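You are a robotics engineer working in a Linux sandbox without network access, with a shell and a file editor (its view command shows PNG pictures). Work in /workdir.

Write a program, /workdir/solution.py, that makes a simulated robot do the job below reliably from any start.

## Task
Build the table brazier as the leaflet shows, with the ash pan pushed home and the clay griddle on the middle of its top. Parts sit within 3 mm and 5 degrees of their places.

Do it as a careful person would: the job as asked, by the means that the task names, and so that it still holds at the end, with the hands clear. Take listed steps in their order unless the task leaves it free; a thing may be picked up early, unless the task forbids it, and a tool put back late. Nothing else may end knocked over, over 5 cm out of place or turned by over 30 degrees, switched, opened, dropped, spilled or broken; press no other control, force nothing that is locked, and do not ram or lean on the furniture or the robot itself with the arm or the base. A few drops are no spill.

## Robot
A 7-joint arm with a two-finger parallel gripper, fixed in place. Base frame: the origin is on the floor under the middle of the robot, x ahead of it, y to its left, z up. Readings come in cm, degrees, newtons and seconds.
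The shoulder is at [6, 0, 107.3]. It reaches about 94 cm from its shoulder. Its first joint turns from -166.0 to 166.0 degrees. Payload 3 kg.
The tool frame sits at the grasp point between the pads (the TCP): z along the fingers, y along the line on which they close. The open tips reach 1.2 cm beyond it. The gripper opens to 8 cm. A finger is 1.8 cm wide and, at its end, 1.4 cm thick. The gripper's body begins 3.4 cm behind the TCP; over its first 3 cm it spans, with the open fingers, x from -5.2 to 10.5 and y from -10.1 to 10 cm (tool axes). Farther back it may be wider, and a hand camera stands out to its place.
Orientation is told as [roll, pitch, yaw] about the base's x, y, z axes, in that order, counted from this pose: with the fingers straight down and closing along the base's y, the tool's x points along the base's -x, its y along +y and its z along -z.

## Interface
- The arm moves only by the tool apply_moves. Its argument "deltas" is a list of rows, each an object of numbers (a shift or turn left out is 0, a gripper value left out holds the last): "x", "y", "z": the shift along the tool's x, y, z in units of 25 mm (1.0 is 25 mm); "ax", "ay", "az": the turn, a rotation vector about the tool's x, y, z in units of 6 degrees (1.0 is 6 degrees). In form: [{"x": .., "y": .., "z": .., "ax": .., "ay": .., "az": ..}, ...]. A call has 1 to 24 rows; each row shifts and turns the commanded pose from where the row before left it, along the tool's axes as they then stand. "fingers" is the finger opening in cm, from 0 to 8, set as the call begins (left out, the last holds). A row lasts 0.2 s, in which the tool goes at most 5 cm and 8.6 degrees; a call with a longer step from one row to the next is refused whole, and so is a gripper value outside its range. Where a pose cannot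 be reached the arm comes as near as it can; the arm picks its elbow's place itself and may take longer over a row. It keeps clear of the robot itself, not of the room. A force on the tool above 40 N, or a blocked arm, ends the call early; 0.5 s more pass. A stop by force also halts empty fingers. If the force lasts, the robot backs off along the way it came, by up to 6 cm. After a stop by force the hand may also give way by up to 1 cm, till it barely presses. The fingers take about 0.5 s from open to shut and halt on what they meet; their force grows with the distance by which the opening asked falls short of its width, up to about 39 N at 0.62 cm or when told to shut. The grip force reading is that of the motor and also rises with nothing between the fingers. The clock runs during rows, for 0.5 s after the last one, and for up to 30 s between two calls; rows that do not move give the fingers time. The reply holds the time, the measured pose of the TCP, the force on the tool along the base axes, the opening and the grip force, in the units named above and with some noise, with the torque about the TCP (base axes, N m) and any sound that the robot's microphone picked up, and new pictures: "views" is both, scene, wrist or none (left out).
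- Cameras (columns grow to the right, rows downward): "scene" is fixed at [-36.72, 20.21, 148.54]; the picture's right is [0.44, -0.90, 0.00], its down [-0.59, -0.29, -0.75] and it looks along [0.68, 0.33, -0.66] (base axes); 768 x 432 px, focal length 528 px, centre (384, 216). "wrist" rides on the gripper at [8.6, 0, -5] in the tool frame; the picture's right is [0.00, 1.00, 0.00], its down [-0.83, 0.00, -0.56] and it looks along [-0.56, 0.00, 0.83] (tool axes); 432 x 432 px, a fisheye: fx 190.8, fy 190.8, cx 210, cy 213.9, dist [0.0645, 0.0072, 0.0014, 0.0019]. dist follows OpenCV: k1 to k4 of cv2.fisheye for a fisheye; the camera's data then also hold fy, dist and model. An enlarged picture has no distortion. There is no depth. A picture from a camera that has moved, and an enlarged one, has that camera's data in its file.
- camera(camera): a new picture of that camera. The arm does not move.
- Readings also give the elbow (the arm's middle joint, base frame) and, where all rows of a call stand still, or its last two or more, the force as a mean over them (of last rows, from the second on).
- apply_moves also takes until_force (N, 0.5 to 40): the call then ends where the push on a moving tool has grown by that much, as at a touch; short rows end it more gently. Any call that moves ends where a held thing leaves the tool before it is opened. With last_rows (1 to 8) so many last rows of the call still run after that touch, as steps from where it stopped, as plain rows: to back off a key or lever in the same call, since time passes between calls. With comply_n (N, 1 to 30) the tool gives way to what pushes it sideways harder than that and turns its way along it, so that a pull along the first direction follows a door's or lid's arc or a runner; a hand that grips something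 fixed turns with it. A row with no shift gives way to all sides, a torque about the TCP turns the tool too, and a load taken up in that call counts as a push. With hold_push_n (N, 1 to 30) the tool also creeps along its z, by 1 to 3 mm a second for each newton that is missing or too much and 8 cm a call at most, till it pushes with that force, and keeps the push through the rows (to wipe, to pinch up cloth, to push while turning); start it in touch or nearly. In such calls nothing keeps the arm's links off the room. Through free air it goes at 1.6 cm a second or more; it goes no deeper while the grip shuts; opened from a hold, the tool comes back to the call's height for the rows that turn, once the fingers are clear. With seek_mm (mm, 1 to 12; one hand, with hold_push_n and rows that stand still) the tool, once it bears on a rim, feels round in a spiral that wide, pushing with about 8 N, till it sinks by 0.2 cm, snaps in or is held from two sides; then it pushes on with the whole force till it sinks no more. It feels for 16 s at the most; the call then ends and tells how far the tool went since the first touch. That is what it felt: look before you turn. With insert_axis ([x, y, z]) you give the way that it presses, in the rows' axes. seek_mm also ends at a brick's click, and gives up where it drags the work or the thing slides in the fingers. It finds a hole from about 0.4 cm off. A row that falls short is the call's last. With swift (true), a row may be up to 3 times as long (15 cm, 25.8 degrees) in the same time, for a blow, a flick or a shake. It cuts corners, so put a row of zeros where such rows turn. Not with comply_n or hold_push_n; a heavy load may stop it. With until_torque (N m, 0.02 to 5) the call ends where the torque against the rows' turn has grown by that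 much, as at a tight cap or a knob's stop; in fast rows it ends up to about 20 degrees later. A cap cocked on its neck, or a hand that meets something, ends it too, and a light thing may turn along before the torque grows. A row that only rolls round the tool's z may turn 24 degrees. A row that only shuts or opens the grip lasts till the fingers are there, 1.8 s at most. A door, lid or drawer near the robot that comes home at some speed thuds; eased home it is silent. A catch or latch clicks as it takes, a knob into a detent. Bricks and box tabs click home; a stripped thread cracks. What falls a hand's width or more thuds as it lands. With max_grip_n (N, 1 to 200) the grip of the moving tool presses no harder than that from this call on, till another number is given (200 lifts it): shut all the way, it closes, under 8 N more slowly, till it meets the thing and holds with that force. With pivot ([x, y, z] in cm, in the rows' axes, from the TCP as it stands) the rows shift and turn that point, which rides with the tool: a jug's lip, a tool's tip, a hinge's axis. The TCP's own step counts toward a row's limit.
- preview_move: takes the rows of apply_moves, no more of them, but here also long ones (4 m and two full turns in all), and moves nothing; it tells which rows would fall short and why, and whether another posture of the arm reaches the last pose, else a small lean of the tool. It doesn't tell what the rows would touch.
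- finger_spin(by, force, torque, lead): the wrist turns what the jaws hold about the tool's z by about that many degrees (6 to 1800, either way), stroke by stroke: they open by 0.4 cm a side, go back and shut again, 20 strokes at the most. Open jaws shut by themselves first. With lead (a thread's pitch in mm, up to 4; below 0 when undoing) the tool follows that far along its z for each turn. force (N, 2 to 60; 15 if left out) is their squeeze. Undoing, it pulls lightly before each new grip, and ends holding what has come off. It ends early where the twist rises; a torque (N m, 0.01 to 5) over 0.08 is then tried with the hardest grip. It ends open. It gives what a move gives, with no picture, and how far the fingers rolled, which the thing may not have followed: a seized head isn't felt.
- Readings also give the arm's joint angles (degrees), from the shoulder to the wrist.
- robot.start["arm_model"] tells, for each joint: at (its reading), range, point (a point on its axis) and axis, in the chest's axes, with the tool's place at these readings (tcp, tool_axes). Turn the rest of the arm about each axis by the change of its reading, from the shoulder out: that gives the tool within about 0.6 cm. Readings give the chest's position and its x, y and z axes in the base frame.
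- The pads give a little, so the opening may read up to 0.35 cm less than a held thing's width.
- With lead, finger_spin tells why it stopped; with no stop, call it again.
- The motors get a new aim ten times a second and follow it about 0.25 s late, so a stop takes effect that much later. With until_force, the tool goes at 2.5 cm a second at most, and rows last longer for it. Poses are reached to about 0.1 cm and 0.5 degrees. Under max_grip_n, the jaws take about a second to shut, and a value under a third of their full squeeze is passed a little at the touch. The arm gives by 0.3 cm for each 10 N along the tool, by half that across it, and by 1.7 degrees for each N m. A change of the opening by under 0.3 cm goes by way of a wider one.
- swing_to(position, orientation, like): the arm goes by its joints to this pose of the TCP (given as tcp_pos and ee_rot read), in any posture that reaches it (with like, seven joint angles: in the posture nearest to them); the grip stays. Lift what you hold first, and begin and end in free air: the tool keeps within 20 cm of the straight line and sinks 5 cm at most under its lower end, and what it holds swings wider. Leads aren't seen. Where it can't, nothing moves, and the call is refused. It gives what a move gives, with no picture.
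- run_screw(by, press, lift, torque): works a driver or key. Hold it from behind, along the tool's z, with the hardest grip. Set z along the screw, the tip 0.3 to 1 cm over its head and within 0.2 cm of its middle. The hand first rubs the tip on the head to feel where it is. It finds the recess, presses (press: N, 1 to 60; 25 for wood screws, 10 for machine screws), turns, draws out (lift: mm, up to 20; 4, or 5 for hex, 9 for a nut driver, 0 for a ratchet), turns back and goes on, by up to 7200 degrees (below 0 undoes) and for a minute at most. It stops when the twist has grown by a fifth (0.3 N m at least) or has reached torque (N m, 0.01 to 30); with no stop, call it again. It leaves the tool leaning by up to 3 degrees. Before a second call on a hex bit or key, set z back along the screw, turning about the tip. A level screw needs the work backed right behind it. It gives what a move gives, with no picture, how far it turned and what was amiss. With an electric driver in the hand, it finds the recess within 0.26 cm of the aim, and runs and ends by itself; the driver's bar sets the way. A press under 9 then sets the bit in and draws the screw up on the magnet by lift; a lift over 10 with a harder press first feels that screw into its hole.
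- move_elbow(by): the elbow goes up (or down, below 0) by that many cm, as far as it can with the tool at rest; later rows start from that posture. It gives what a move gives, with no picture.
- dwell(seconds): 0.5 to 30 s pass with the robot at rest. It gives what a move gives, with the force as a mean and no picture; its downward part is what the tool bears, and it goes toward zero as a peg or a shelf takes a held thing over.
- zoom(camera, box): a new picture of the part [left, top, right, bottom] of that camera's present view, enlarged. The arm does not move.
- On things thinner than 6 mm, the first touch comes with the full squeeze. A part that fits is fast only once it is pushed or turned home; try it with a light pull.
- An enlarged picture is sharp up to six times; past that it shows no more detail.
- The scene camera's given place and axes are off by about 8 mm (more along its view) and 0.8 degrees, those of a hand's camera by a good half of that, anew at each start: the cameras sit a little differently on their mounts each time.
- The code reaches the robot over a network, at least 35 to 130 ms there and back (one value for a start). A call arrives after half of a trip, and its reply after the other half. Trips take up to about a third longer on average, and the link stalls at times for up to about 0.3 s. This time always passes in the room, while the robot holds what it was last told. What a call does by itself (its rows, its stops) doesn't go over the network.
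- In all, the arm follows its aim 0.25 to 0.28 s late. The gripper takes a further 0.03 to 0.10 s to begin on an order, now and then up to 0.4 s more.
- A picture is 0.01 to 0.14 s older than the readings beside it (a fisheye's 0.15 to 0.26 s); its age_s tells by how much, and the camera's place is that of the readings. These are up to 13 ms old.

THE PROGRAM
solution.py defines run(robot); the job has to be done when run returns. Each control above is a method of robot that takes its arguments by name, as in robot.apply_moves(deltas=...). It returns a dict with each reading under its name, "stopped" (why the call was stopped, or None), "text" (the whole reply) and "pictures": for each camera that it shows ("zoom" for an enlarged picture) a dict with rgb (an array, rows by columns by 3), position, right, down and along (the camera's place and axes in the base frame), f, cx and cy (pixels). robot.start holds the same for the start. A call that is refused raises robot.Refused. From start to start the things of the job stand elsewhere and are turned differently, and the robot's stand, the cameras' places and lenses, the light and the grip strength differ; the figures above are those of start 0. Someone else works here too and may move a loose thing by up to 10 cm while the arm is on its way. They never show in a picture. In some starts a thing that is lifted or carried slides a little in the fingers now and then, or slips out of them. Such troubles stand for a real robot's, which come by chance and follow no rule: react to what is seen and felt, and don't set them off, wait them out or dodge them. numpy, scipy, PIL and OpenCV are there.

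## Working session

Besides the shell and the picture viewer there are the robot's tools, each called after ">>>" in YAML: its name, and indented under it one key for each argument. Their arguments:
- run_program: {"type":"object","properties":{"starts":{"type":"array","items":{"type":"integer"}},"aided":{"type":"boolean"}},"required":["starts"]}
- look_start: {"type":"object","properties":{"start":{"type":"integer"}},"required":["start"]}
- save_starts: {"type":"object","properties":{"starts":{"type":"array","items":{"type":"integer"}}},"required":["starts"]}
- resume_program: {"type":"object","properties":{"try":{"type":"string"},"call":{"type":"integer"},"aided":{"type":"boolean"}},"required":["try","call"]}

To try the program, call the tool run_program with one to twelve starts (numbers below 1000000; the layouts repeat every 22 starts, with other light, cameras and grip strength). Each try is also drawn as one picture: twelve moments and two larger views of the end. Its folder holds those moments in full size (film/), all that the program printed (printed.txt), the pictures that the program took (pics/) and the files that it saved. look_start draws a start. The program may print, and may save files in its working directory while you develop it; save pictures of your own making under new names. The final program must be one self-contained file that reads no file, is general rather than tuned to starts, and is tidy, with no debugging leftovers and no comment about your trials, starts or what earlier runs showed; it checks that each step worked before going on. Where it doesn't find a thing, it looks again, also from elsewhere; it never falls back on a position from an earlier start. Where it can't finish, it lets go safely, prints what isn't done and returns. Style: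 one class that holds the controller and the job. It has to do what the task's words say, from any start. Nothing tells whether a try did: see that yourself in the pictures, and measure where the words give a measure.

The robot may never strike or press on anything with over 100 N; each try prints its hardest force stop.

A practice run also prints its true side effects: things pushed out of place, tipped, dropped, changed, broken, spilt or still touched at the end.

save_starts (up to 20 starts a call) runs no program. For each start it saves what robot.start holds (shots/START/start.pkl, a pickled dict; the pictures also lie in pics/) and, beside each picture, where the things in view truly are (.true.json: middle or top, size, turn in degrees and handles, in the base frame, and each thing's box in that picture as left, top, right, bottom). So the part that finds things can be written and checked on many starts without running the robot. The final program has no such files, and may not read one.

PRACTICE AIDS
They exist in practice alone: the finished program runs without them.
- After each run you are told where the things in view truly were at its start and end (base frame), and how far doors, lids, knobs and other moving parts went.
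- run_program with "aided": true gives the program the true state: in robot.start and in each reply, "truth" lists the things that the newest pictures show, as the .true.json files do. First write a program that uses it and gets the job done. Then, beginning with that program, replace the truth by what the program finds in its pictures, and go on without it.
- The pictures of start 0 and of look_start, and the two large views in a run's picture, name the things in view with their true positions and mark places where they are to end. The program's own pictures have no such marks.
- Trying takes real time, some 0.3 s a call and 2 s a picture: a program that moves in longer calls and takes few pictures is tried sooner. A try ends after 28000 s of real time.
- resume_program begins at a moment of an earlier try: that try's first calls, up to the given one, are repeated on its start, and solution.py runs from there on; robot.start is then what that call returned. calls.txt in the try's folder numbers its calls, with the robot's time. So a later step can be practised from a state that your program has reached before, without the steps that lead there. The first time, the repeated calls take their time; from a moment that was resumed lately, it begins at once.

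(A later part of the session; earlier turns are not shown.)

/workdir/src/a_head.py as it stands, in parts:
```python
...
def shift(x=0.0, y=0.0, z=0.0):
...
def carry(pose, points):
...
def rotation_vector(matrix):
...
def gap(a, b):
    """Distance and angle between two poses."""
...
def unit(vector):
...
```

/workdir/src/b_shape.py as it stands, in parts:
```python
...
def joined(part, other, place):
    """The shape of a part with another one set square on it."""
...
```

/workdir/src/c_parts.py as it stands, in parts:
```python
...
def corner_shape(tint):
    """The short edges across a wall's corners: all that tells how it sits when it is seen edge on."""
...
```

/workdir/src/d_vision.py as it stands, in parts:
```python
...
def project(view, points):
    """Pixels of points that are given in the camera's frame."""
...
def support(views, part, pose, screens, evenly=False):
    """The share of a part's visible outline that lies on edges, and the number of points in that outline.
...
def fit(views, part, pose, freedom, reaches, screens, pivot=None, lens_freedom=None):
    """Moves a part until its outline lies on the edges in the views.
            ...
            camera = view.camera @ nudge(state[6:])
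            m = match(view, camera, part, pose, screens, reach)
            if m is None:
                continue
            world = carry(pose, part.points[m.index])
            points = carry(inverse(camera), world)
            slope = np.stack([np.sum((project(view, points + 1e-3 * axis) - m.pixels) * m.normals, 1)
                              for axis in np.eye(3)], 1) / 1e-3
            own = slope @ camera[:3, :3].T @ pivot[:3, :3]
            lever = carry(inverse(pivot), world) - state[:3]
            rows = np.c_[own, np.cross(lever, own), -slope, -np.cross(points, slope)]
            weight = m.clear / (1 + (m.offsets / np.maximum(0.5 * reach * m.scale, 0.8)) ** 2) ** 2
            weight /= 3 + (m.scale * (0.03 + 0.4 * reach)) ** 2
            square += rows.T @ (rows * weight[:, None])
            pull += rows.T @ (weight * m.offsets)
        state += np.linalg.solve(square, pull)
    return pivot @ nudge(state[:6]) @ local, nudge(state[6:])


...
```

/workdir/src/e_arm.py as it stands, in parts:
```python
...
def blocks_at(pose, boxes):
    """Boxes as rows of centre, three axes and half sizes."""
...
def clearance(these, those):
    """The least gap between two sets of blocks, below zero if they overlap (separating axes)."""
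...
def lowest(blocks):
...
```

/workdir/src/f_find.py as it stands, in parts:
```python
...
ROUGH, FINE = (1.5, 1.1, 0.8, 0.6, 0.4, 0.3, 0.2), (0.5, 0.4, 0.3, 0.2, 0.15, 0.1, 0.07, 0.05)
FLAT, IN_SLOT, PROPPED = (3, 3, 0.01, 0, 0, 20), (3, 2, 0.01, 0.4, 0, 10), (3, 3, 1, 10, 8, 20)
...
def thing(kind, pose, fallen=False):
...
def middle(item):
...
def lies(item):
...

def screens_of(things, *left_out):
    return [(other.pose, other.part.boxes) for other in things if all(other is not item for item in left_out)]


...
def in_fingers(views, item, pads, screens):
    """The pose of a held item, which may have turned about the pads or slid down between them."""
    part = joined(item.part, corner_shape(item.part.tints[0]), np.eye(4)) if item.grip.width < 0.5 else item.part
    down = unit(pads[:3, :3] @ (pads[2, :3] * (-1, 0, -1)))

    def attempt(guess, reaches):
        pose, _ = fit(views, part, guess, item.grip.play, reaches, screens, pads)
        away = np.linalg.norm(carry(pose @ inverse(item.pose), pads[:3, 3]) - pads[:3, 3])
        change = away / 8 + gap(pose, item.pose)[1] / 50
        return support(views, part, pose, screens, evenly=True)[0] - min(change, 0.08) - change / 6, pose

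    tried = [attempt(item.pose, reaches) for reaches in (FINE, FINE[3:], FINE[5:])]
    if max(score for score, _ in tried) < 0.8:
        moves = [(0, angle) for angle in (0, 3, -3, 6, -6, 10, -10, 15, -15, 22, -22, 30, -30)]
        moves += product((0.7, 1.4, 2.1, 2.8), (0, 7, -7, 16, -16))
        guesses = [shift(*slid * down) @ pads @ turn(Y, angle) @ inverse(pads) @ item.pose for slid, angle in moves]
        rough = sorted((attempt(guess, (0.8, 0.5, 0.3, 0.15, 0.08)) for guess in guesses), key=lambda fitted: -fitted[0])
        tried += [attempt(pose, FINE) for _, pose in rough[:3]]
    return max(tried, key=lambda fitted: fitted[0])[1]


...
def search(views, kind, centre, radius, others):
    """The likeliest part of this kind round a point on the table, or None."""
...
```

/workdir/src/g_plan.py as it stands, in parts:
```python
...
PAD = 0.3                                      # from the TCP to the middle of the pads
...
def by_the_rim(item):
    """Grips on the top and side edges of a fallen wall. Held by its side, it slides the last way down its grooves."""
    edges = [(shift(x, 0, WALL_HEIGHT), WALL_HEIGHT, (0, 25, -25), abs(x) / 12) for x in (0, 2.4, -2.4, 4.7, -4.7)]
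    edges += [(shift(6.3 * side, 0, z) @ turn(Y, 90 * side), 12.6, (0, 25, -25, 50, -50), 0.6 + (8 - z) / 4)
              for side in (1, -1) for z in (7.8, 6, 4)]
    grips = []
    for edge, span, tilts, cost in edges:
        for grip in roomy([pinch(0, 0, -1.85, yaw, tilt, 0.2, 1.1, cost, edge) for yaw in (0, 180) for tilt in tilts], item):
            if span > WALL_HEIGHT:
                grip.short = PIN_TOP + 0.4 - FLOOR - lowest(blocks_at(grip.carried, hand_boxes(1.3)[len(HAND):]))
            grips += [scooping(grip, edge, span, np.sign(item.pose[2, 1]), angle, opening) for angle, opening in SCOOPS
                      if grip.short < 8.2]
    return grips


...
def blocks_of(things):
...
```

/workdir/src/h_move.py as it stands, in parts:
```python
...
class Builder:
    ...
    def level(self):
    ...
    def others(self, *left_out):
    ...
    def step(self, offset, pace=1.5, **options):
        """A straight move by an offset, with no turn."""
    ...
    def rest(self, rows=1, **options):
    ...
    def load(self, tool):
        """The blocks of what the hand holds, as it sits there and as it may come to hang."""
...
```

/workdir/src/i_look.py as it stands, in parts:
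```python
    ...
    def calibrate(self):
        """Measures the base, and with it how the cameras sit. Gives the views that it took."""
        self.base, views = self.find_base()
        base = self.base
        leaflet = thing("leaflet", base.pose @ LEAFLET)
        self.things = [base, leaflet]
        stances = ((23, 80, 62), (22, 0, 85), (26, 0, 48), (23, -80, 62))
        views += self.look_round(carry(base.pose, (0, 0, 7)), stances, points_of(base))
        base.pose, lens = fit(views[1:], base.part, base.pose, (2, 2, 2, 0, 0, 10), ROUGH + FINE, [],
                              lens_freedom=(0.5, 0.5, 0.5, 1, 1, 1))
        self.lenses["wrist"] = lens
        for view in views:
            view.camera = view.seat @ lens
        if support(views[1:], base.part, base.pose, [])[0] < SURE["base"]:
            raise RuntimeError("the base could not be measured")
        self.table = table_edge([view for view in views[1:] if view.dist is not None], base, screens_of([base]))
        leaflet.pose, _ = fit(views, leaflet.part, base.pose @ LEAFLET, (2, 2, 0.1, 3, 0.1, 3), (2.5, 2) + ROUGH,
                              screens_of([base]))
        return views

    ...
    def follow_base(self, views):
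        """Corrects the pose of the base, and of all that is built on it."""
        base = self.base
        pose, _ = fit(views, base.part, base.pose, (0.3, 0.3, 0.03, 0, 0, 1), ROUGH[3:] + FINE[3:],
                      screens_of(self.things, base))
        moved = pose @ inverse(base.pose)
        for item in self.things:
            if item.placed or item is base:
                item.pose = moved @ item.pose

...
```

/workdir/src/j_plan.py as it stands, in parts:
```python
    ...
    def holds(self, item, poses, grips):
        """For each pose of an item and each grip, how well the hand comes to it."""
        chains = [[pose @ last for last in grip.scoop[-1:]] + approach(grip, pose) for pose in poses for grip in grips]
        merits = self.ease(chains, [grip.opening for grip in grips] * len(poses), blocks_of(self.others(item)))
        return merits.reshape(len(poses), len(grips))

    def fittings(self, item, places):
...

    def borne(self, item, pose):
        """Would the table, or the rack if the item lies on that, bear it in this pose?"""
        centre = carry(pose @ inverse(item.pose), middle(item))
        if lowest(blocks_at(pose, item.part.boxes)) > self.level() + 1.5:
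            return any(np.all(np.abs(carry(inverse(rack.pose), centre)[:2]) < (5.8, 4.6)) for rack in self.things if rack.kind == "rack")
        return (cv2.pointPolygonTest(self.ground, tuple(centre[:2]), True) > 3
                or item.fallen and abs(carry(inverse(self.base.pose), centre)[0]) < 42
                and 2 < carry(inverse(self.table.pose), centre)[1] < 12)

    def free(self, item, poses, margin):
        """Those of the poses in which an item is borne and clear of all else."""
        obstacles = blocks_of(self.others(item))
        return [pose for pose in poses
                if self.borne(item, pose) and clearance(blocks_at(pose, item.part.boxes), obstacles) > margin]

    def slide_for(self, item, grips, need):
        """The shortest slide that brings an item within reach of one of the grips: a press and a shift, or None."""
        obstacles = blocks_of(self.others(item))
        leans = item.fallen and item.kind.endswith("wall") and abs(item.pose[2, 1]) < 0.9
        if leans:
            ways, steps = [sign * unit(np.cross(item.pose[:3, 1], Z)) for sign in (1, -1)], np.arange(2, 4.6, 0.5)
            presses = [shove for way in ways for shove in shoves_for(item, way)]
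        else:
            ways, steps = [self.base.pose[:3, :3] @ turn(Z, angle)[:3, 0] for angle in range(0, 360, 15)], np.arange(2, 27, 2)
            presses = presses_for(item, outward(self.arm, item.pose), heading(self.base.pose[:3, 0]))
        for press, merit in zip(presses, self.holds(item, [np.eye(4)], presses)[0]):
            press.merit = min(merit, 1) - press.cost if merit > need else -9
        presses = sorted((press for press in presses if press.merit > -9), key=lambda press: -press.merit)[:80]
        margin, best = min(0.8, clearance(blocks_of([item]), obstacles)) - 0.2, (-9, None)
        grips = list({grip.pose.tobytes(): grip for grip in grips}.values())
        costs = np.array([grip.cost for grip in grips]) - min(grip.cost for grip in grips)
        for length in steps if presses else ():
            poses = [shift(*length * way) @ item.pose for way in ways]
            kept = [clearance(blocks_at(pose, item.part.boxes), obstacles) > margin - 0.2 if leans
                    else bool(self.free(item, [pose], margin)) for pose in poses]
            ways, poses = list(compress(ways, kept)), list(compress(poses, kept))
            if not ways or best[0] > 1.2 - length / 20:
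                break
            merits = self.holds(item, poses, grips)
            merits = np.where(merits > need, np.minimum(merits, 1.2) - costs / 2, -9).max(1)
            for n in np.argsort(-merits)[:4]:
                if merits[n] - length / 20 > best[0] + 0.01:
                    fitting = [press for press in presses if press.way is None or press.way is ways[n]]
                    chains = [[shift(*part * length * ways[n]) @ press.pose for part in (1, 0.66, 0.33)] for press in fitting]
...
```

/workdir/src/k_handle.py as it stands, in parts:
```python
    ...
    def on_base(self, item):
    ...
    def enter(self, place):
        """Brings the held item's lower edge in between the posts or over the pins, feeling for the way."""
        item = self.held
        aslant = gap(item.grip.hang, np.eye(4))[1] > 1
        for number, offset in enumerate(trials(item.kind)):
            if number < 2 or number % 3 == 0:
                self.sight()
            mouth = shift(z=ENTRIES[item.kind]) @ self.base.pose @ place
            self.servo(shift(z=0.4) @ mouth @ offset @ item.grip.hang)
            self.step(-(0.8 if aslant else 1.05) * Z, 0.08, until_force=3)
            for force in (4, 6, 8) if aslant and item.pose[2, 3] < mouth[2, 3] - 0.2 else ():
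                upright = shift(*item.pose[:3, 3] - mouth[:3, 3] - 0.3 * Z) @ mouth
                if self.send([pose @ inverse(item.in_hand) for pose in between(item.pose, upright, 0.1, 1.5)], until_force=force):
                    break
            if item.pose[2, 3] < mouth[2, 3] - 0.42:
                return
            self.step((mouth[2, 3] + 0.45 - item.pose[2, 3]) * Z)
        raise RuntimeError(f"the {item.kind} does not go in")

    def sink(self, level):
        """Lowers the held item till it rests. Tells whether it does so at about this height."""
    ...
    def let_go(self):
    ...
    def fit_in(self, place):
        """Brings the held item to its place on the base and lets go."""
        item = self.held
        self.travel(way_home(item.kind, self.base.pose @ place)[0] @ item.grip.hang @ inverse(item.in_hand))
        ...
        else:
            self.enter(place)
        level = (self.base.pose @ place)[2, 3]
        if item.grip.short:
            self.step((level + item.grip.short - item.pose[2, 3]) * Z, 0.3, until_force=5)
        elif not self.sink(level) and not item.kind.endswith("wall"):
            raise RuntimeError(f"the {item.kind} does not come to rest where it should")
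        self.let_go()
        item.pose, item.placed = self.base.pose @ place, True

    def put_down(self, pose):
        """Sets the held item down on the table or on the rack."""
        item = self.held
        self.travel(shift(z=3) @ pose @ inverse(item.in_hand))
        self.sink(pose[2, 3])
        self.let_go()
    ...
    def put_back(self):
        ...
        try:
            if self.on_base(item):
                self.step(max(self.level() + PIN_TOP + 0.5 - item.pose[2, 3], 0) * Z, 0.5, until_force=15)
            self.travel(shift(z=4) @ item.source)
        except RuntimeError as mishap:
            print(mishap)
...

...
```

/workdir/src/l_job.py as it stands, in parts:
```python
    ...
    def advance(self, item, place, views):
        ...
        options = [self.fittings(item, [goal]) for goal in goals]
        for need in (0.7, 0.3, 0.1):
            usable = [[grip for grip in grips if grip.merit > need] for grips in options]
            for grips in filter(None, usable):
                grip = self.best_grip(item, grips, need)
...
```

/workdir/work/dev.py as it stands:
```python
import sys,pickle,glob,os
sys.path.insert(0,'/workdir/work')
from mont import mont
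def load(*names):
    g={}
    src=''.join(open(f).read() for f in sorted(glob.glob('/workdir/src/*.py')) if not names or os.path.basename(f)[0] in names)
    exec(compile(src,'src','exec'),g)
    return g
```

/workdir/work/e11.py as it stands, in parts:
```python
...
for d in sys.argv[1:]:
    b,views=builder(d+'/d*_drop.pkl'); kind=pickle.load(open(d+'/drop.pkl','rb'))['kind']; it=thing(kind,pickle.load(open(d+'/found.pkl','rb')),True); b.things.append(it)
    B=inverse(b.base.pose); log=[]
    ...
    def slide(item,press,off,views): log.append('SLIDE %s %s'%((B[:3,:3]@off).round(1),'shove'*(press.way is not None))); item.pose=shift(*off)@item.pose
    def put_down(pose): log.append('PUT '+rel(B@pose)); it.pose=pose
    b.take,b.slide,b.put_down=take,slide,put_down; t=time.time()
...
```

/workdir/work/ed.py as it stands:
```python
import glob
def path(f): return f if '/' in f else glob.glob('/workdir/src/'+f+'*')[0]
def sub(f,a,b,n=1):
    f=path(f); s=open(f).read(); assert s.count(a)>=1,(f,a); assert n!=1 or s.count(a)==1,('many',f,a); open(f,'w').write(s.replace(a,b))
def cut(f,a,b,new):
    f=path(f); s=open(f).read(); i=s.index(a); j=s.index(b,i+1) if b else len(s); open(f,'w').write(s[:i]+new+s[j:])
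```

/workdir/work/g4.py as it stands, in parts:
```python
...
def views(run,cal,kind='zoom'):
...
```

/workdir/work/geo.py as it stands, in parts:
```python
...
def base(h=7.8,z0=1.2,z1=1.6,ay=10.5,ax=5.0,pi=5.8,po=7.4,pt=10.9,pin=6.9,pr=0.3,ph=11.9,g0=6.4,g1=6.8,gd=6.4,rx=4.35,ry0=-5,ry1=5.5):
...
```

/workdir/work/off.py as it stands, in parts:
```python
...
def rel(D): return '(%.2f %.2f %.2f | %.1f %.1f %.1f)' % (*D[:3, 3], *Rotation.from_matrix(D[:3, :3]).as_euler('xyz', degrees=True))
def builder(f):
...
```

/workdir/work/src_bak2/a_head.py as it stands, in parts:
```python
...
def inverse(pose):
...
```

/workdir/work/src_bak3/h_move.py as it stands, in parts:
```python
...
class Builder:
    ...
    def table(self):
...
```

```bash
cd /workdir/work; cat > e14.py <<'E'
# in-hand regression on pinched walls: first sighting after each take
from off import *
def short(D): return '(%5.2f %5.2f %4.1f)'%(D[0,3],D[2,3],np.degrees(rotation_vector(D)[1]))
R=[]
for d in sorted(sum((glob.glob('../runs/'+a+'*') for a in sys.argv[2:]),[])):
    first=False
    for l in open(d+'/log.txt'):
        if l.startswith('TAKE'): first=True
        if not(l.startswith('SIGHT') and 'wall' in l and first): continue
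        first=False; f=d+'/'+l.split()[-1]+'.pkl'
        try: b,views=builder(f)
        except Exception as e: continue
        it=b.held
        if it.grip.width>0.5 or sys.argv[1] not in it.kind: continue
        tool=views[0].hand[0]; nom=tool@inverse(it.grip.carried); scr=screens_of(b.things,it)
        m=re.search(r'err \[(.*?)\]',l); true=middle(it)-np.array(m[1].split(),float) if m else None
        old=it.pose; out=[]
        for vs in (views,views[:2]):
            it.pose=nom; out.append(in_fingers(vs,it,tool@shift(z=PAD),scr))
        e=''
        if true is not None: e=[(nom[:3,:3].T@(middle(thing(it.kind,p))-true))[[0,2]].round(1) for p in [nom]+out]
        R.append([[*(inverse(nom)@p)[[0,2],3],np.degrees(rotation_vector(inverse(nom)@p)[1])] for p in [old]+out])
        print(d[-12:][:3],d.split('start')[1],it.kind[:4],len(views),*[short(inverse(tool)@p@it.grip.carried) for p in [old]+out],*['%.2f'%support(views[2:],it.part,p,scr,True)[0] for p in (old,out[0])],*e,flush=True)
R=np.array(R); print('median abs',np.median(np.abs(R),0).round(2).tolist()); print('90%',np.percentile(np.abs(R),90,0).round(2).tolist())
E
python3 - <<'E'
from ed import *
sub('d','''            own = slope @ camera[:3, :3].T @ pivot[:3, :3]
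''','''            own = slope @ camera[:3, :3].T @ pivot[:3, :3]
            own *= np.abs(own) > 0.1 * np.linalg.norm(own, axis=1, keepdims=True)      # so slight a pull is mostly blur
''')
sub('f','''        return support(views, part, pose, screens, evenly=True)[0] - min(change, 0.08) - change / 6, pose
''','''        shares = [support(group, part, pose, screens, evenly=True) for group in cameras]
        share = np.average([share for share, _ in shares], weights=[min(count, 80) + 1 for _, count in shares])
        return share - min(change, 0.08) - change / 6, pose
''')
sub('f','''    down = unit(pads[:3, :3] @ (pads[2, :3] * (-1, 0, -1)))
''','''    down = unit(pads[:3, :3] @ (pads[2, :3] * (-1, 0, -1)))
    cameras = [[view for view in views if view.name == name] for name in ("wrist", "scene")]
''')
E
time python3 e14.py pierced 029 033 034 035
```

```text
s/0 0 pier 3 (-0.01 -0.08 -0.1) (-0.00 -0.05 -0.0) (-0.01 -0.01  0.2) 0.74 0.71 [ 0.1 -0.1] [ 0.1 -0. ] [ 0.1 -0.1]
s/0 1 pier 3 ( 0.06  0.08 -0.5) ( 0.07  0.07 -0.4) ( 0.07  0.09 -0.3) 0.58 0.61 [0.1 0.1] [0.1 0. ] [ 0.1 -0. ]
s/0 2 pier 3 (-0.11 -0.01 -0.2) (-0.09  0.01  0.0) (-0.14  0.09 -0.2) 0.86 0.86 [-0.1  0.1] [-0.   0.1] [0. 0.]
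s/0 3 pier 3 (-0.08  0.10  0.0) (-0.07  0.09 -0.2) (-0.07  0.10 -0.2) 0.94 0.94 [-0.1  0.1] [0. 0.] [0. 0.]
s/0 5 pier 3 (-0.01  0.01 -0.1) (-0.01 -0.01  0.0) ( 0.00 -0.03  0.1) 0.69 0.68 [0.1 0. ] [0.1 0. ] [0.1 0. ]
s/0 7 pier 3 ( 0.21  0.03  0.6) ( 0.19  0.03  0.3) ( 0.13 -0.08 -1.3) 0.59 0.58 [0. 0.] [-0.2 -0. ] [0.  0.1]
/03 13 pier 3 ( 0.03 -0.03 -0.2) ( 0.03 -0.04 -0.3) (-0.11  0.60  2.2) 0.71 0.71 [-0. -0.] [0. 0.] [ 0.  -0.6]
/03 15 pier 3 ( 0.20  0.02 -0.5) ( 0.07 -0.02  0.2) ( 0.06 -0.01  0.1) 0.57 0.47 [-0.   0.1] [0.  0.1] [0.  0.1]
s/0 7 pier 3 (-0.04  0.04  0.1) ( 0.04  0.03 -0.0) ( 0.05  0.02  0.0) 0.61 0.66 [0.1 0. ] [0. 0.] [0. 0.]
s/0 9 pier 3 (-0.13  0.09  0.3) (-0.02  0.15  0.0) ( 0.04  0.02 -0.2) 0.99 0.99 [-0.   0.1] [ 0.  -0.1] [-0.   0.1]
034 100 pier 3 (-0.25  0.10 -0.4) (-0.13  0.14 -0.5) (-0.04 -0.01 -0.2) 0.81 0.77
034 101 pier 3 (-0.09 -0.08  0.5) (-0.11 -0.07  0.4) (-0.15 -0.02  0.3) 0.48 0.50
034 102 pier 3 (-0.00  0.11 -0.1) ( 0.01  0.07 -0.3) ( 0.06  0.02 -0.1) 0.83 0.81
034 103 pier 3 (-0.08 -0.04  0.2) (-0.06 -0.04  0.4) (-0.04 -0.06  0.5) 0.61 0.58
034 104 pier 3 ( 0.26  0.04  0.2) ( 0.23  0.06  0.2) ( 0.25  0.06  0.2) 0.92 0.93
034 105 pier 3 ( 0.05  0.05  0.1) ( 0.02  0.04  0.4) ( 0.25 -0.38  0.6) 0.63 0.64
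034 106 pier 2 ( 0.27 -0.13  1.3) ( 0.02  0.09 -0.1) ( 0.02  0.09 -0.1) 0.00 0.00
034 107 pier 3 ( 0.60  0.52 -1.4) ( 0.59  0.53 -1.2) ( 0.56  0.64 -1.3) 0.78 0.79
034 108 pier 3 (-0.09  0.06  0.4) (-0.14  0.07  0.3) (-0.15  0.08  0.2) 0.64 0.65
034 109 pier 3 (-0.05 -0.43  0.7) ( 0.00  0.01 -0.2) (-0.02  0.02 -0.4) 0.34 0.34
034 110 pier 3 ( 0.20 -0.00  0.0) ( 0.21 -0.03 -0.0) ( 0.24 -0.15 -0.2) 0.58 0.60
034 111 pier 3 ( 0.08 -0.04 -0.2) ( 0.09 -0.04 -0.1) ( 0.08  0.02  0.1) 0.55 0.54
035 112 pier 3 ( 0.08 -0.04  0.2) ( 0.08 -0.04  0.2) ( 0.04  0.01 -0.1) 0.60 0.60
035 113 pier 3 ( 0.18 -0.16 -0.1) ( 0.18 -0.16 -0.1) ( 0.04  0.60  3.3) 0.58 0.59
035 114 pier 3 ( 0.27  0.64  3.1) ( 0.21  0.37 -0.1) ( 0.17  0.64  1.3) 0.30 0.61
035 115 pier 3 ( 0.08 -0.12  0.5) ( 0.33  0.69 -0.2) ( 0.08 -0.13  0.6) 0.28 0.81
median abs [[0.08, 0.07, 0.21], [0.08, 0.06, 0.21], [0.08, 0.07, 0.22]]
90% [[0.36, 0.29, 1.0], [0.25, 0.26, 0.42], [0.35, 0.59, 1.28]]
real	1m11.448s
user	1m10.869s
sys	0m0.267s
```

```bash
cd /workdir/work; python3 - <<'E'
from ed import *
cut('f','''        away = np.linalg.norm(carry(pose @ inverse(item.pose), pads''','''    tried = [attempt(item.pose''','''        away, turned = np.linalg.norm(carry(pose @ inverse(item.pose), pads[:3, 3]) - pads[:3, 3]), gap(pose, item.pose)[1]
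        change = away / 8 + turned / 50
        shares = [support(group, part, pose, screens, evenly=True) for group in cameras]
        share = np.average([share for share, _ in shares], weights=[min(count, 80) + 1 for _, count in shares])
        return share - min(change, 0.08) - change / 6 - edge_on * np.clip(turned - 1, 0, 2) / 25, pose

''')
sub('f','''    part = joined(item.part, corner_shape(item.part.tints[0]), np.eye(4)) if item.grip.width < 0.5 else item.part
''','''    edge_on = item.grip.width < 0.5
    part = joined(item.part, corner_shape(item.part.tints[0]), np.eye(4)) if edge_on else item.part
''')
E
(python3 e14.py pierced 033 034 035 | awk '{print}' | tail -22 > o1.txt &) ; python3 e14.py a 034 035 | grep -v pier | cut -c1-100 > o2.txt; sleep 5; cat o1.txt | cut -c1-90; awk '{ if ($0 ~ /median|90%/ || $0 ~ /0\.[2-9][0-9].*\)/) print }' o2.txt
```

```text
/03 13 pier 3 ( 0.03 -0.03 -0.2) ( 0.03 -0.04 -0.3) (-0.11  0.60  2.2) 0.71 0.71 [-0. -0.]
/03 15 pier 3 ( 0.20  0.02 -0.5) ( 0.07 -0.02  0.2) ( 0.06 -0.01  0.1) 0.57 0.47 [-0.   0.
s/0 7 pier 3 (-0.04  0.04  0.1) ( 0.04  0.03 -0.0) ( 0.05  0.02  0.0) 0.61 0.66 [0.1 0. ] 
s/0 9 pier 3 (-0.13  0.09  0.3) (-0.02  0.15  0.0) ( 0.04  0.02 -0.2) 0.99 0.99 [-0.   0.1
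034 100 pier 3 (-0.25  0.10 -0.4) (-0.13  0.14 -0.5) (-0.04 -0.01 -0.2) 0.81 0.77
034 101 pier 3 (-0.09 -0.08  0.5) (-0.11 -0.07  0.4) (-0.15 -0.02  0.3) 0.48 0.50
034 102 pier 3 (-0.00  0.11 -0.1) ( 0.01  0.07 -0.3) ( 0.06  0.02 -0.1) 0.83 0.81
034 103 pier 3 (-0.08 -0.04  0.2) (-0.06 -0.04  0.4) (-0.04 -0.06  0.5) 0.61 0.58
034 104 pier 3 ( 0.26  0.04  0.2) ( 0.23  0.06  0.2) ( 0.25  0.06  0.2) 0.92 0.93
034 105 pier 3 ( 0.05  0.05  0.1) ( 0.02  0.04  0.4) ( 0.25 -0.38  0.6) 0.63 0.64
034 106 pier 2 ( 0.27 -0.13  1.3) ( 0.02  0.09 -0.1) ( 0.02  0.09 -0.1) 0.00 0.00
034 107 pier 3 ( 0.60  0.52 -1.4) ( 0.59  0.53 -1.2) ( 0.56  0.64 -1.3) 0.78 0.79
034 108 pier 3 (-0.09  0.06  0.4) (-0.14  0.07  0.3) (-0.15  0.08  0.2) 0.64 0.65
034 109 pier 3 (-0.05 -0.43  0.7) ( 0.00  0.01 -0.2) (-0.02  0.02 -0.4) 0.34 0.34
034 110 pier 3 ( 0.20 -0.00  0.0) ( 0.21 -0.03 -0.0) ( 0.24 -0.15 -0.2) 0.58 0.60
034 111 pier 3 ( 0.08 -0.04 -0.2) ( 0.09 -0.04 -0.1) ( 0.08  0.02  0.1) 0.55 0.54
035 112 pier 3 ( 0.08 -0.04  0.2) ( 0.08 -0.04  0.2) ( 0.04  0.01 -0.1) 0.60 0.60
035 113 pier 3 ( 0.18 -0.16 -0.1) ( 0.18 -0.16 -0.1) ( 0.18 -0.18 -0.1) 0.58 0.59
035 114 pier 3 ( 0.27  0.64  3.1) ( 0.21  0.37 -0.1) ( 0.53 -0.39 -0.4) 0.30 0.61
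035 115 pier 3 ( 0.08 -0.12  0.5) ( 0.33  0.69 -0.2) ( 0.08 -0.13  0.6) 0.28 0.81
median abs [[0.09, 0.07, 0.25], [0.08, 0.06, 0.22], [0.1, 0.06, 0.2]]
90% [[0.41, 0.44, 1.27], [0.27, 0.38, 0.42], [0.34, 0.41, 0.7]]
034 102 hand 3 ( 0.12  0.31 -0.7) ( 0.09  0.27 -0.6) ( 0.07  0.22 -0.3) 0.77 0.57
034 105 hand 3 ( 0.13  0.22  0.4) ( 0.08  0.11  0.1) ( 0.08  0.12 -0.0) 0.60 0.30
034 105 drau 3 ( 0.06  0.26  0.7) ( 0.10  0.08  0.1) ( 0.06  0.09 -0.1) 0.98 0.54
034 109 drau 3 ( 0.22  0.01 -0.1) ( 0.14  0.03  0.2) ( 0.13  0.03  0.2) 0.95 0.98
035 112 hand 3 ( 0.18  0.10  0.0) ( 0.18  0.10  0.0) ( 0.27 -0.14 -0.3) 0.60 0.60
035 115 drau 3 (-0.13  0.01  0.3) (-0.21  0.16  0.8) (-0.11 -0.03  0.1) 0.79 0.89
median abs [[0.1, 0.07, 0.37], [0.08, 0.06, 0.22], [0.07, 0.05, 0.19]]
90% [[0.29, 0.26, 0.74], [0.2, 0.17, 0.56], [0.22, 0.18, 0.48]]
```

```bash
cd /workdir/work; cat ../runs/03[45]*/printed.txt ../runs/029*/printed.txt | grep -v '^calls' | sort | uniq -c | sort -rn | head -12; grep -l "slipped" ../runs/0{29,34,35}*/printed.txt | cut -d/ -f3 | tr '\n' ' '; echo; cat ../runs/035_start11[235]/log.txt ../runs/034*/log.txt | grep '^   BASE' | awk '{print $NF}' | python3 -c "
import sys,numpy as np
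a=np.array([l.split('/') for l in sys.stdin],float); print(len(a),np.percentile(a[:,0],[0,1,3,10,50]),np.percentile(a[:,1],[0,1,10,50]))"; ./lg.sh 035_start112 'INSTALL ash' 22 150 | grep -v BASE
```

```text
     58 there is no free way for the arm
      8 the hand cannot get at the pierced wall
      7 the handle wall is not where it was
      6 
      5 the pierced wall is not where it was
      5 Not done: ash pan, grate, pot frame, griddle
      4 the ash pan does not go through the notch
      3 the handle wall is no longer where it was
      3 ise RuntimeError("there is no free way for the arm")
      3 RuntimeError: there is no free way for the arm
      2 the handle wall slipped out of the fingers
      2 the handle wall does not come to rest where it should
029_start1 029_start2 029_start3 029_start5 029_start7 034_start102 034_start108 035_start113 
187 [0.    0.    0.    0.586 0.76 ] [  0.    0.  539.6 956. ]
INSTALL ash pan call 139 cpu 67
ROUND call 139
 #140 t304.7 24 (31.15 -7.70 15.48 | -0.9 -2.4 -35.0) F [-0.2, -0.9, 0.7] w 1.34 0.1 
 #141 t305.9 3 (34.16 -8.95 14.87 | 0.1 -5.2 -54.6) F [0.5, -0.2, -0.2] w 1.34 0.0
REMEASURE ash pan True (35.57 -5.41 0.01 | 0.0 0.0 172.9) change (-0.17 0.05 0.00 | 0.0 0.0 0.9) d022_re_ash_pan
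TAKE ash pan (-0.00 -1.60 1.60 | 0.0 -0.0 -90.0) open 3.3 scoop 0 short 0.0
 #144 t314.0 19 {fingers: 3.3} (35.80 -3.78 7.60 | 0.3 0.0 83.0) F [-1.5, -0.7, -0.5] w 3.33 0.1 
REMEASURE ash pan True (35.57 -5.41 0.01 | 0.0 0.0 172.8) change (-0.00 -0.00 -0.00 | 0.0 0.0 -0.1) d023_re_ash_pan
 #147 t317.1 3 {uf: 6} (35.86 -3.80 3.96 | -0.2 0.0 82.9) F [0.2, 1.2, 0.5] w 3.33 0.1
 #148 t318.9 6 {uf: 5} (35.82 -3.67 1.65 | -0.1 0.0 82.9) F [-0.2, 0.2, 0.3] w 3.33 0.1
 #149 t320.5 4 {fingers: 0.0} (35.81 -3.67 1.64 | -0.1 0.0 82.8) F [-0.24, -0.11, 0.04] w 1.37 33.9
 #150 t322.5 7 {uf: 15} @(35.53 -5.42 3.14 | -0.1 0.1 172.8) F [-0.5, -0.1, -1.4] w 1.37 34.2 
SIGHT ash pan base (0.00 0.00 0.00 | 0.0 0.0 0.0) item (35.54 -5.40 3.12 | -0.0 -0.0 172.8) from grip (0.07 -0.03 0.06 | -0.2 0.1 0.0) [0.94/140] d024
 #152 t325.7 8 (31.85 0.41 4.66 | -0.1 0.0 119.9) F [0.0, 0.3, -2.7] w 1.37 34.4 
 #153 t327.7 7 {uf: 6} @(32.78 -0.99 0.39 | 0.1 0.1 -150.2) F [0.1, -1.0, -1.9] w 1.37 33.9 
 #154 t329.8 9 {uf: 4} @(32.72 -1.05 0.01 | 0.2 -0.0 -150.2) F [0.8, -0.1, -1.0] w 1.37 34.3 STOP 8
 #155 t331.1 3 {fingers: 3.3} (31.85 0.46 1.66 | -0.1 0.1 119.9) F [0.09, -0.01, -0.32] w 3.27 0.0
 #156 t334.1 5 {uf: 10} (31.88 0.42 7.46 | -0.1 0.1 119.8) F [-0.4, -0.3, -0.1] w 3.27 0.0
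ROUND call 156
 #157 t339.5 23 (34.36 -4.04 14.69 | -0.1 -4.9 -51.4) F [0.0, 0.6, 0.0] w 3.27 0.1 
REMEASURE ash pan True (32.65 -1.10 -0.00 | 0.0 -0.0 -150.1) change (0.08 0.09 -0.00 | 0.0 -0.0 -0.1) d025_re_ash_pan
TAKE ash pan (-0.00 -1.60 1.60 | 0.0 -0.0 90.0) open 3.3 scoop 0 short 0.0
```

```bash
cd /workdir/work; python3 - <<'E'
from ed import *
sub('k','''            if item.pose[2, 3] < mouth[2, 3] - 0.42:
                return
''','''            depth = 1.4 if item.kind.endswith("wall") else 0.42
            for _ in range(2):
                if 0.42 < mouth[2, 3] - item.pose[2, 3] < depth:
                    if not self.step((mouth[2, 3] - depth - 0.2 - item.pose[2, 3]) * Z, 0.15, until_force=4):
                        self.rest(4, comply_n=1.5)
            if mouth[2, 3] - item.pose[2, 3] > depth:
                return
''')
sub('k','''            self.step((mouth[2, 3] + 0.45 - item.pose[2, 3]) * Z)
''','''            self.step(max(mouth[2, 3] + 0.45 - item.pose[2, 3], 0.8) * Z)
''')
cut('k','''        level = (self.base.pose @ place)[2, 3]
        if item.grip.short''','''    def put_down''','''        level = (self.base.pose @ place)[2, 3]
        if item.grip.short:
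            self.step((level + item.grip.short - item.pose[2, 3]) * Z, 0.3, until_force=5)
        rests = not item.grip.short and self.sink(level)
        if not rests and not item.kind.endswith("wall"):
            raise RuntimeError(f"the {item.kind} does not come to rest where it should")
        self.let_go()
        if rests:
            item.pose, item.placed = self.base.pose @ place, True
        else:
            self.dropped = item

''')
sub('k','''            self.step((mouth[2, 3] - depth''','''            self.step((mouth[2, 3] - depth''') if False else None
cut('i','''        base = self.base
        pose, _ = fit(views, base.part, base.pose, (0.3''','''        moved = pose''','''        base, screens = self.base, screens_of(self.things, self.base)
        latest = [view for view in views if view.dist is not None][-1:]
        pose, _ = fit(views, base.part, base.pose, (0.3, 0.3, 0.03, 0, 0, 1), ROUGH[3:] + FINE[3:], screens)
        share, count = support(latest, base.part, pose, screens)
        if share < 0.4 and count > 150:
            rough = [fit(latest, base.part, base.pose @ shift(x, y), FLAT, (2.5, 2) + ROUGH + FINE[4:], screens)[0]
                     for x, y in product(np.arange(-9, 10, 3), repeat=2)]
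            shares = [support(latest, base.part, guess, screens)[0] for guess in rough]
            if max(shares) > max(share + 0.15, 0.45):
                pose = rough[np.argmax(shares)]
''')
sub('g','''if grip.short < 8.2]''','''if grip.short < 7.6]''')
E
cat > e15.py <<'E'
from off import *
for f in sys.argv[1:]:
    b,views=builder(f); p0=b.base.pose; t=time.time(); b.follow_base(views); print(rel(inverse(p0)@b.base.pose), support(views[-2:],b.base.part,b.base.pose,screens_of(b.things,b.base)),rel(b.base.pose),'%.1fs'%(time.time()-t))
E
python3 e15.py '../runs/035_start114/d007*.pkl' '../runs/035_start114/d008*.pkl' '../runs/035_start114/d011*.pkl'; cat tf.py; python3 e11.py ../runs/032_start1 ../runs/033_start{10,11,12,13,15,3,4,5,7,9}
```

```text
(-2.07 1.72 0.00 | -0.0 -0.0 4.9) (0.6861435726210351, 599) (21.43 47.11 74.03 | 0.0 -0.0 5.1) 3.9s
(-2.14 1.61 -0.00 | -0.0 0.0 5.3) (0.7356643356643356, 715) (21.30 47.02 74.03 | 0.0 -0.0 5.2) 3.6s
(-1.95 1.67 0.00 | -0.0 0.0 6.1) (0.8490945674044266, 994) (21.44 47.04 74.03 | 0.0 -0.0 5.2) 2.9s
from sg import *
import cv2
for f in sys.argv[1:]:
    views,things,_=get(f); d=pickle.load(open(f[:f.rindex('/')]+'/drop.pkl','rb')); t=time.time()
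    st=pickle.load(open(f,'rb'))[1]
    for k,p in STEPS[:len(st['rest']['done'])]: things[0].part=joined(things[0].part,SHAPES[k],p)
    it=search_fallen(views[:3],d['kind'],d['centre']-2*Z,14,things)
    tr=min(d['truth'],key=lambda t:np.linalg.norm(middle(it)-t['centre']))
    print(f.split('/')[-2],d['kind'],'%.2f'%it.score,it.count,(middle(it)-tr['centre']).round(2),'tilt %.1f/%d'%(slant(it.pose[:3,2]),tr['tilt']),rel(inverse(things[0].pose)@it.pose),'%.1fs'%(time.time()-t))
    pickle.dump(it.pose,open(f[:f.rindex('/')]+'/found.pkl','wb'))
/032_start1 pierc 48 4s SLIDE [-2.   0.1 -0. ] shove TAKE (5.88 0.00 8.03 | 0.0 -40.0 180.0) open 8.0 scoop 60 short 3.9 merit 1.0
033_start10 pierc 90 6s SLIDE [-1.7 -1.  -0. ]  TAKE (-4.70 0.00 8.30 | 0.0 -0.0 0.0) open 5.0 scoop 30 short 0.0 merit 0.2
033_start11 pierc 24 5s TAKE (5.88 0.00 8.03 | 0.0 40.0 0.0) open 8.0 scoop 60 short 3.9 merit 0.3
033_start12 pierc 49 5s SLIDE [-4.5 -0.3  0. ] shove TAKE (-5.87 -0.00 7.93 | -0.0 65.0 180.0) open 5.0 scoop 30 short 3.9 merit 1.4
033_start13 handl 1 0s TAKE (0.00 -0.00 8.30 | 0.0 -0.0 180.0) open 1.4 scoop 0 short 0.0 merit 1.3
033_start15 handl 96 0s TAKE (-0.00 1.55 7.38 | -0.0 60.0 90.0) open 6.8 scoop 30 short 0.0 merit 0.8
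/033_start3 pierc 24 6s SLIDE [-2.   0.1  0. ] shove TAKE (-5.88 -0.00 8.03 | 0.0 40.0 180.0) open 8.0 scoop 60 short 3.9 merit 1.2
/033_start4 pierc 110 10s the hand cannot get at the pierced wall
/033_start5 pierc 3 5s SLIDE [ 3.   0.1 -0. ] shove TAKE (5.87 0.00 7.93 | 0.0 65.0 0.0) open 2.6 scoop 0 short 3.9 merit 1.1
/033_start7 handl 90 5s SLIDE [2.  3.5 0. ]  TAKE (-0.00 1.55 7.38 | -0.0 60.0 90.0) open 6.8 scoop 46 short 0.0 merit 0.8
/033_start9 draug 89 18s SLIDE [ 1.9 -0.5 -0. ]  TAKE (5.87 0.00 7.93 | 0.0 -65.0 180.0) open 8.0 scoop 60 short 3.9 merit 0.6
```

```bash
cd /workdir/work; python3 - <<'E'
from off import *
ims=[]
for d in ['032_start1','033_start12','033_start3','033_start11','033_start10','033_start4','033_start5','033_start9']:
    b,views=builder('../runs/'+d+'/d*_drop.pkl'); p=pickle.load(open('../runs/'+d+'/found.pkl','rb')); it=thing(pickle.load(open('../runs/'+d+'/drop.pkl','rb'))['kind'],p,True)
    v=[v for v in views if v.dist is not None][1]; c=project(v,carry(inverse(v.camera),middle(it))).astype(int); c=np.clip(c,90,342)
    im=cv2.resize(v.rgb[c[1]-90:c[1]+90,c[0]-90:c[0]+90,::-1].astype(np.uint8),None,fx=2,fy=2,interpolation=cv2.INTER_CUBIC); cv2.putText(im,d,(5,20),0,.7,(0,255,255),2); ims.append(im)
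    rack=[t for t in b.things if t.kind=='rack'][0]; B=inverse(b.base.pose)
    print(d,rel(B@p),'rack',rel(B@rack.pose),[ (t.kind[:4],(B@t.pose)[:2,3].round(1).tolist()) for t in b.things if t.kind.endswith('wall') and not lies(t)])
cv2.imwrite('m1.png',np.vstack([np.hstack(ims[:4]),np.hstack(ims[4:])]))
E
grep -H STATE ../runs/03[23]*/log.txt | cut -c9-50 | tr '\n' ' '
```

```text
032_start1 (17.30 -6.13 2.12 | -48.2 -0.2 177.3) rack (18.00 -6.67 -0.00 | 0.0 -0.0 -2.5) [('drau', [17.8, -12.8]), ('hand', [18.3, -1.7])]
033_start12 (18.31 -7.44 2.12 | 48.7 -0.5 3.4) rack (18.31 -7.93 -0.00 | 0.0 0.0 3.7) [('drau', [18.7, -14.0]), ('hand', [18.0, -3.0])]
033_start3 (18.75 -8.44 2.21 | 24.4 -0.9 -4.1) rack (18.83 -5.74 -0.00 | 0.0 0.0 -4.1) [('drau', [18.4, -11.8]), ('hand', [18.9, -5.4])]
033_start11 (18.63 -11.52 2.01 | -24.4 -0.1 -3.2) rack (18.72 -8.66 0.00 | 0.0 -0.0 -3.2) [('drau', [18.5, -14.7]), ('hand', [18.8, -8.3])]
033_start10 (15.55 -4.49 2.30 | 90.3 0.1 11.6) rack (18.66 -7.97 -0.00 | 0.0 0.0 10.8) [('drau', [19.8, -14.0]), ('hand', [17.7, -3.1])]
033_start4 (15.35 -1.95 3.05 | 109.7 0.0 179.9) rack (19.44 -5.52 -0.00 | -0.0 -0.0 0.1) [('drau', [19.5, -11.6])]
033_start5 (20.13 -10.78 1.04 | 3.0 0.6 1.4) rack (19.94 -8.10 -0.00 | 0.0 0.0 1.4) [('drau', [20.1, -14.2]), ('hand', [20.0, -7.7])]
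033_start9 (17.52 -3.40 2.30 | 89.5 0.0 3.5) rack (17.79 -8.14 0.04 | -0.0 0.0 0.8) []
032_start1/log.txt:STATE 33 032_start2/log.txt:STATE 137 033_start10/log.txt:STATE 33 033_start11/log.txt:STATE 33 033_start12/log.txt:STATE 33 033_start13/log.txt:STATE 57 033_start15/log.txt:STATE 85 033_start3/log.txt:STATE 34 033_start4/log.txt:STATE 34 033_start5/log.txt:STATE 47 033_start7/log.txt:STATE 66 033_start9/log.txt:STATE 136 
```

View /workdir/work/m1.png

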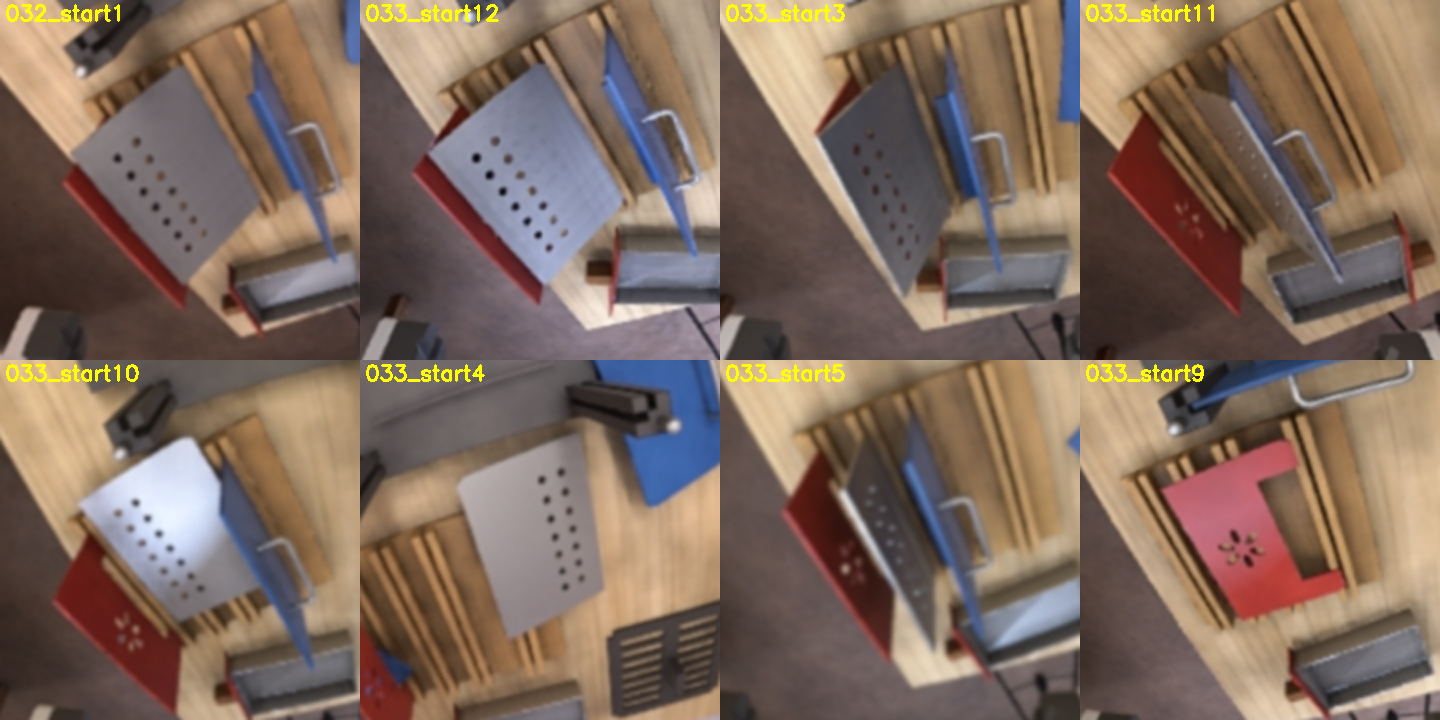

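```bash
cd /workdir/work; python3 - <<'E'
from ed import *
sub('g','''                      if grip.short < 7.6]''','''                      if grip.short < 7.6 and (angle < 20 or not grip.short or abs(item.pose[2, 1]) > 0.9)]''')
sub('l','''        for need in (0.7, 0.3, 0.1):
            usable = [[grip for grip in grips if grip.merit > need] for grips in options]
''','''        for need, sideways in ((0.7, False), (0.3, False), (0.7, True), (0.3, True), (0.1, True)):
            usable = [[grip for grip in grips if grip.merit > need and (sideways or not grip.short)] for grips in options]
''')
sub('j','''        return merits.reshape(len(poses), len(grips))
''','''        tall = blocks_of([other for other in self.others(item) if other.kind != "rack"])
        for n, (pose, grip) in enumerate(product(poses, grips)):
            if merits[n] > 0 and grip.scoop:
                raised = blocks_at(pose @ grip.scoop[-1] @ inverse(grip.carried), item.part.boxes)
                merits[n] = min(merits[n], 1 + 3 * clearance(raised, tall))
        return merits.reshape(len(poses), len(grips))
''')
sub('j','np.arange(2, 4.6, 0.5)','np.arange(2, 5.1, 0.5)')
E
python3 e11.py ../runs/032_start1 ../runs/033_start{10,11,12,3,4,5,7,9}; cat xdrop.py | head -30
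```

```text
/032_start1 pierc 48 14s SLIDE [ 4.  -0.2  0. ] shove SLIDE [ 3.  -0.1  0. ] shove TAKE (-2.40 -0.00 8.30 | 0.0 -0.0 180.0) open 2.6 scoop 0 short 0.0 merit 1.3
033_start10 pierc 90 8s SLIDE [-1.7 -1.  -0. ]  TAKE (-4.70 0.00 8.30 | 0.0 -0.0 0.0) open 5.0 scoop 30 short 0.0 merit 0.2
033_start11 pierc 24 16s TAKE (4.70 -0.00 8.30 | 0.0 -0.0 180.0) open 2.6 scoop 0 short 0.0 merit 0.8
033_start12 pierc 49 8s SLIDE [-5.  -0.3  0. ] shove SLIDE [-3.5 -0.2  0. ] shove TAKE (-0.00 0.00 8.30 | 0.0 -0.0 0.0) open 2.6 scoop 0 short 0.0 merit 1.2
/033_start3 pierc 24 4s TAKE (-0.00 0.00 8.30 | 0.0 -0.0 0.0) open 2.6 scoop 0 short 0.0 merit 0.6
/033_start4 pierc 110 14s the hand cannot get at the pierced wall
/033_start5 pierc 3 16s SLIDE [ 3.   0.1 -0. ] shove SLIDE [ 3.   0.1 -0. ] shove TAKE (2.40 -0.00 8.30 | 0.0 -0.0 180.0) open 2.6 scoop 0 short 0.0 merit 1.2
/033_start7 handl 90 4s SLIDE [2.  3.5 0. ]  TAKE (-0.00 1.55 7.38 | -0.0 60.0 90.0) open 6.8 scoop 46 short 0.0 merit 0.8
/033_start9 draug 90 18s TAKE (2.50 1.50 6.00 | -90.0 0.0 0.0) open 7.4 scoop 0 short 0.0 merit 0.4 PUT (20.01 -0.52 2.41 | 90.0 0.0 45.8) TAKE (-0.13 0.00 8.57 | 0.0 -25.0 0.0) open 8.0 scoop 60 short 0.0 merit 0.9
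class _Dropped(Exception): pass
def EXPERIMENT(b):
    rng = np.random.default_rng(int(abs(hash(tuple(np.round(b.reply['ft_force'] + b.reply['tcp_pos'], 2)))) % 2 ** 31))
    target = rng.choice(['pierced wall', 'handle wall', 'draught wall'], p=DROP_P)
    send = b.send
    def dropping(poses, **options):
        it = b.held
        if it and it.kind == target and it.grip.width < 0.5 and not options and len(poses) > 6:
            k = int(rng.integers(2, max(4, min(9, len(poses) - 3))))
            send(poses[:k]); _log('DROP', target, k, 'of', len(poses), _rel(it.pose)); b.held = None; at = it.pose
            send(poses[k:k + 2], fingers=0.7); it.pose = at
            raise _Dropped(it)
        return send(poses, **options)
    b.send = dropping
    def no_recover(): raise _Dropped([t for t in b.things if hasattr(t, 'origin')][-1])
    b.recover = no_recover
    try: b.build()
    except _Dropped as e:
        it = e.args[0]; del b.send, b.recover
        b.step(4 * Z, fingers=8.0)
        _log('STATE', _CALLS[0]); pickle.dump(_state(b), open('state%d.pkl' % _CALLS[0], 'wb'))
        b.things.remove(it)
        c = np.r_[middle(it)[:2], b.level() + 2]
        views = b.look_round(c, ((27, 0, 85), (27, -70, 60), (27, 70, 60), (28, 0, 50)))
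        tr = [t for t in b.robot.camera(camera='scene')['truth'] + b._truth if it.kind in t['name']]
        pickle.dump(dict(kind=it.kind, centre=c, truth=tr), open('drop.pkl', 'wb'))
        _log('VIEWS', _save('drop', views, b.things), [(carry(inverse(b.base.pose), t['centre']).round(1), t['tilt']) for t in tr])
DROP_P = (0.4, 0.25, 0.35)
```

```bash
cd /workdir/work; python3 - <<'E'
from ed import *
sub('l','''((0.7, False), (0.3, False), (0.7, True), (0.3, True), (0.1, True)):''','''((0.7, False), (0.3, False), (0.3, True), (0.1, True))[item.fallen:]:''')
cut('j','''    def borne''','''    def free''','''    def borne(self, item, pose):
        """Would the table, or the rack or the base if the item rests on that, bear it in this pose?"""
        centre = carry(pose @ inverse(item.pose), middle(item))
        if self.on_base(item):
            return np.abs(carry(inverse(self.base.pose), centre)[:2]).max() < 6
        if lowest(blocks_at(pose, item.part.boxes)) > self.level() + 0.6:
            return any(np.all(np.abs(carry(inverse(rack.pose), centre)[:2]) < (5.8, 4.6 if lies_flat(item) else 9))
                       for rack in self.things if rack.kind == "rack")
        return (cv2.pointPolygonTest(self.ground, tuple(centre[:2]), True) > 3
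                or item.fallen and abs(carry(inverse(self.base.pose), centre)[0]) < 42
                and 2 < carry(inverse(self.table.pose), centre)[1] < 12)

''')
sub('j','''        if self.on_base(item):
            return np.abs(carry(inverse(self.base.pose), centre)[:2]).max() < 6
        if lowest(blocks_at(pose, item.part.boxes)) > self.level() + 0.6:
''','''        if lowest(blocks_at(pose, item.part.boxes)) > self.level() + 0.6:
            if self.on_base(item):
                return np.abs(carry(inverse(self.base.pose), centre)[:2]).max() < 6
''')
cut('j','''            kept = [clearance''','''            ways, poses = list''','''            kept = [bool(self.free(item, [pose], margin - 0.2 * leans)) for pose in poses]
''')
sub('j','''item.kind.endswith("wall") and abs(item.pose[2, 1]) < 0.9''','''item.kind.endswith("wall") and not lies_flat(item)''')
sub('g','''abs(item.pose[2, 1]) > 0.9)]''','''lies_flat(item))]''')
sub('f','''def screens_of''','''def lies_flat(item):
    return abs(item.pose[2, 1]) > 0.9


def screens_of''')
E
python3 e11.py ../runs/032_start1 ../runs/033_start{12,5}; python3 make.py 033_start12:33
```

```text
/032_start1 pierc 48 7s SLIDE [ 4.  -0.2  0. ] shove SLIDE [ 2.5 -0.1  0. ] shove TAKE (-2.40 -0.00 8.30 | 0.0 -0.0 180.0) open 2.6 scoop 0 short 0.0 merit 0.8
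033_start12 pierc 49 3s SLIDE [-5.  -0.3  0. ] shove TAKE (-2.27 0.00 8.57 | 0.0 25.0 0.0) open 8.0 scoop 45 short 0.0 merit 0.5
/033_start5 pierc 3 12s SLIDE [ 3.   0.1 -0. ] shove SLIDE [ 2.5  0.1 -0. ] shove TAKE (2.40 0.00 8.30 | 0.0 -0.0 0.0) open 2.6 scoop 0 short 0.0 merit 0.8
2004 lines
```

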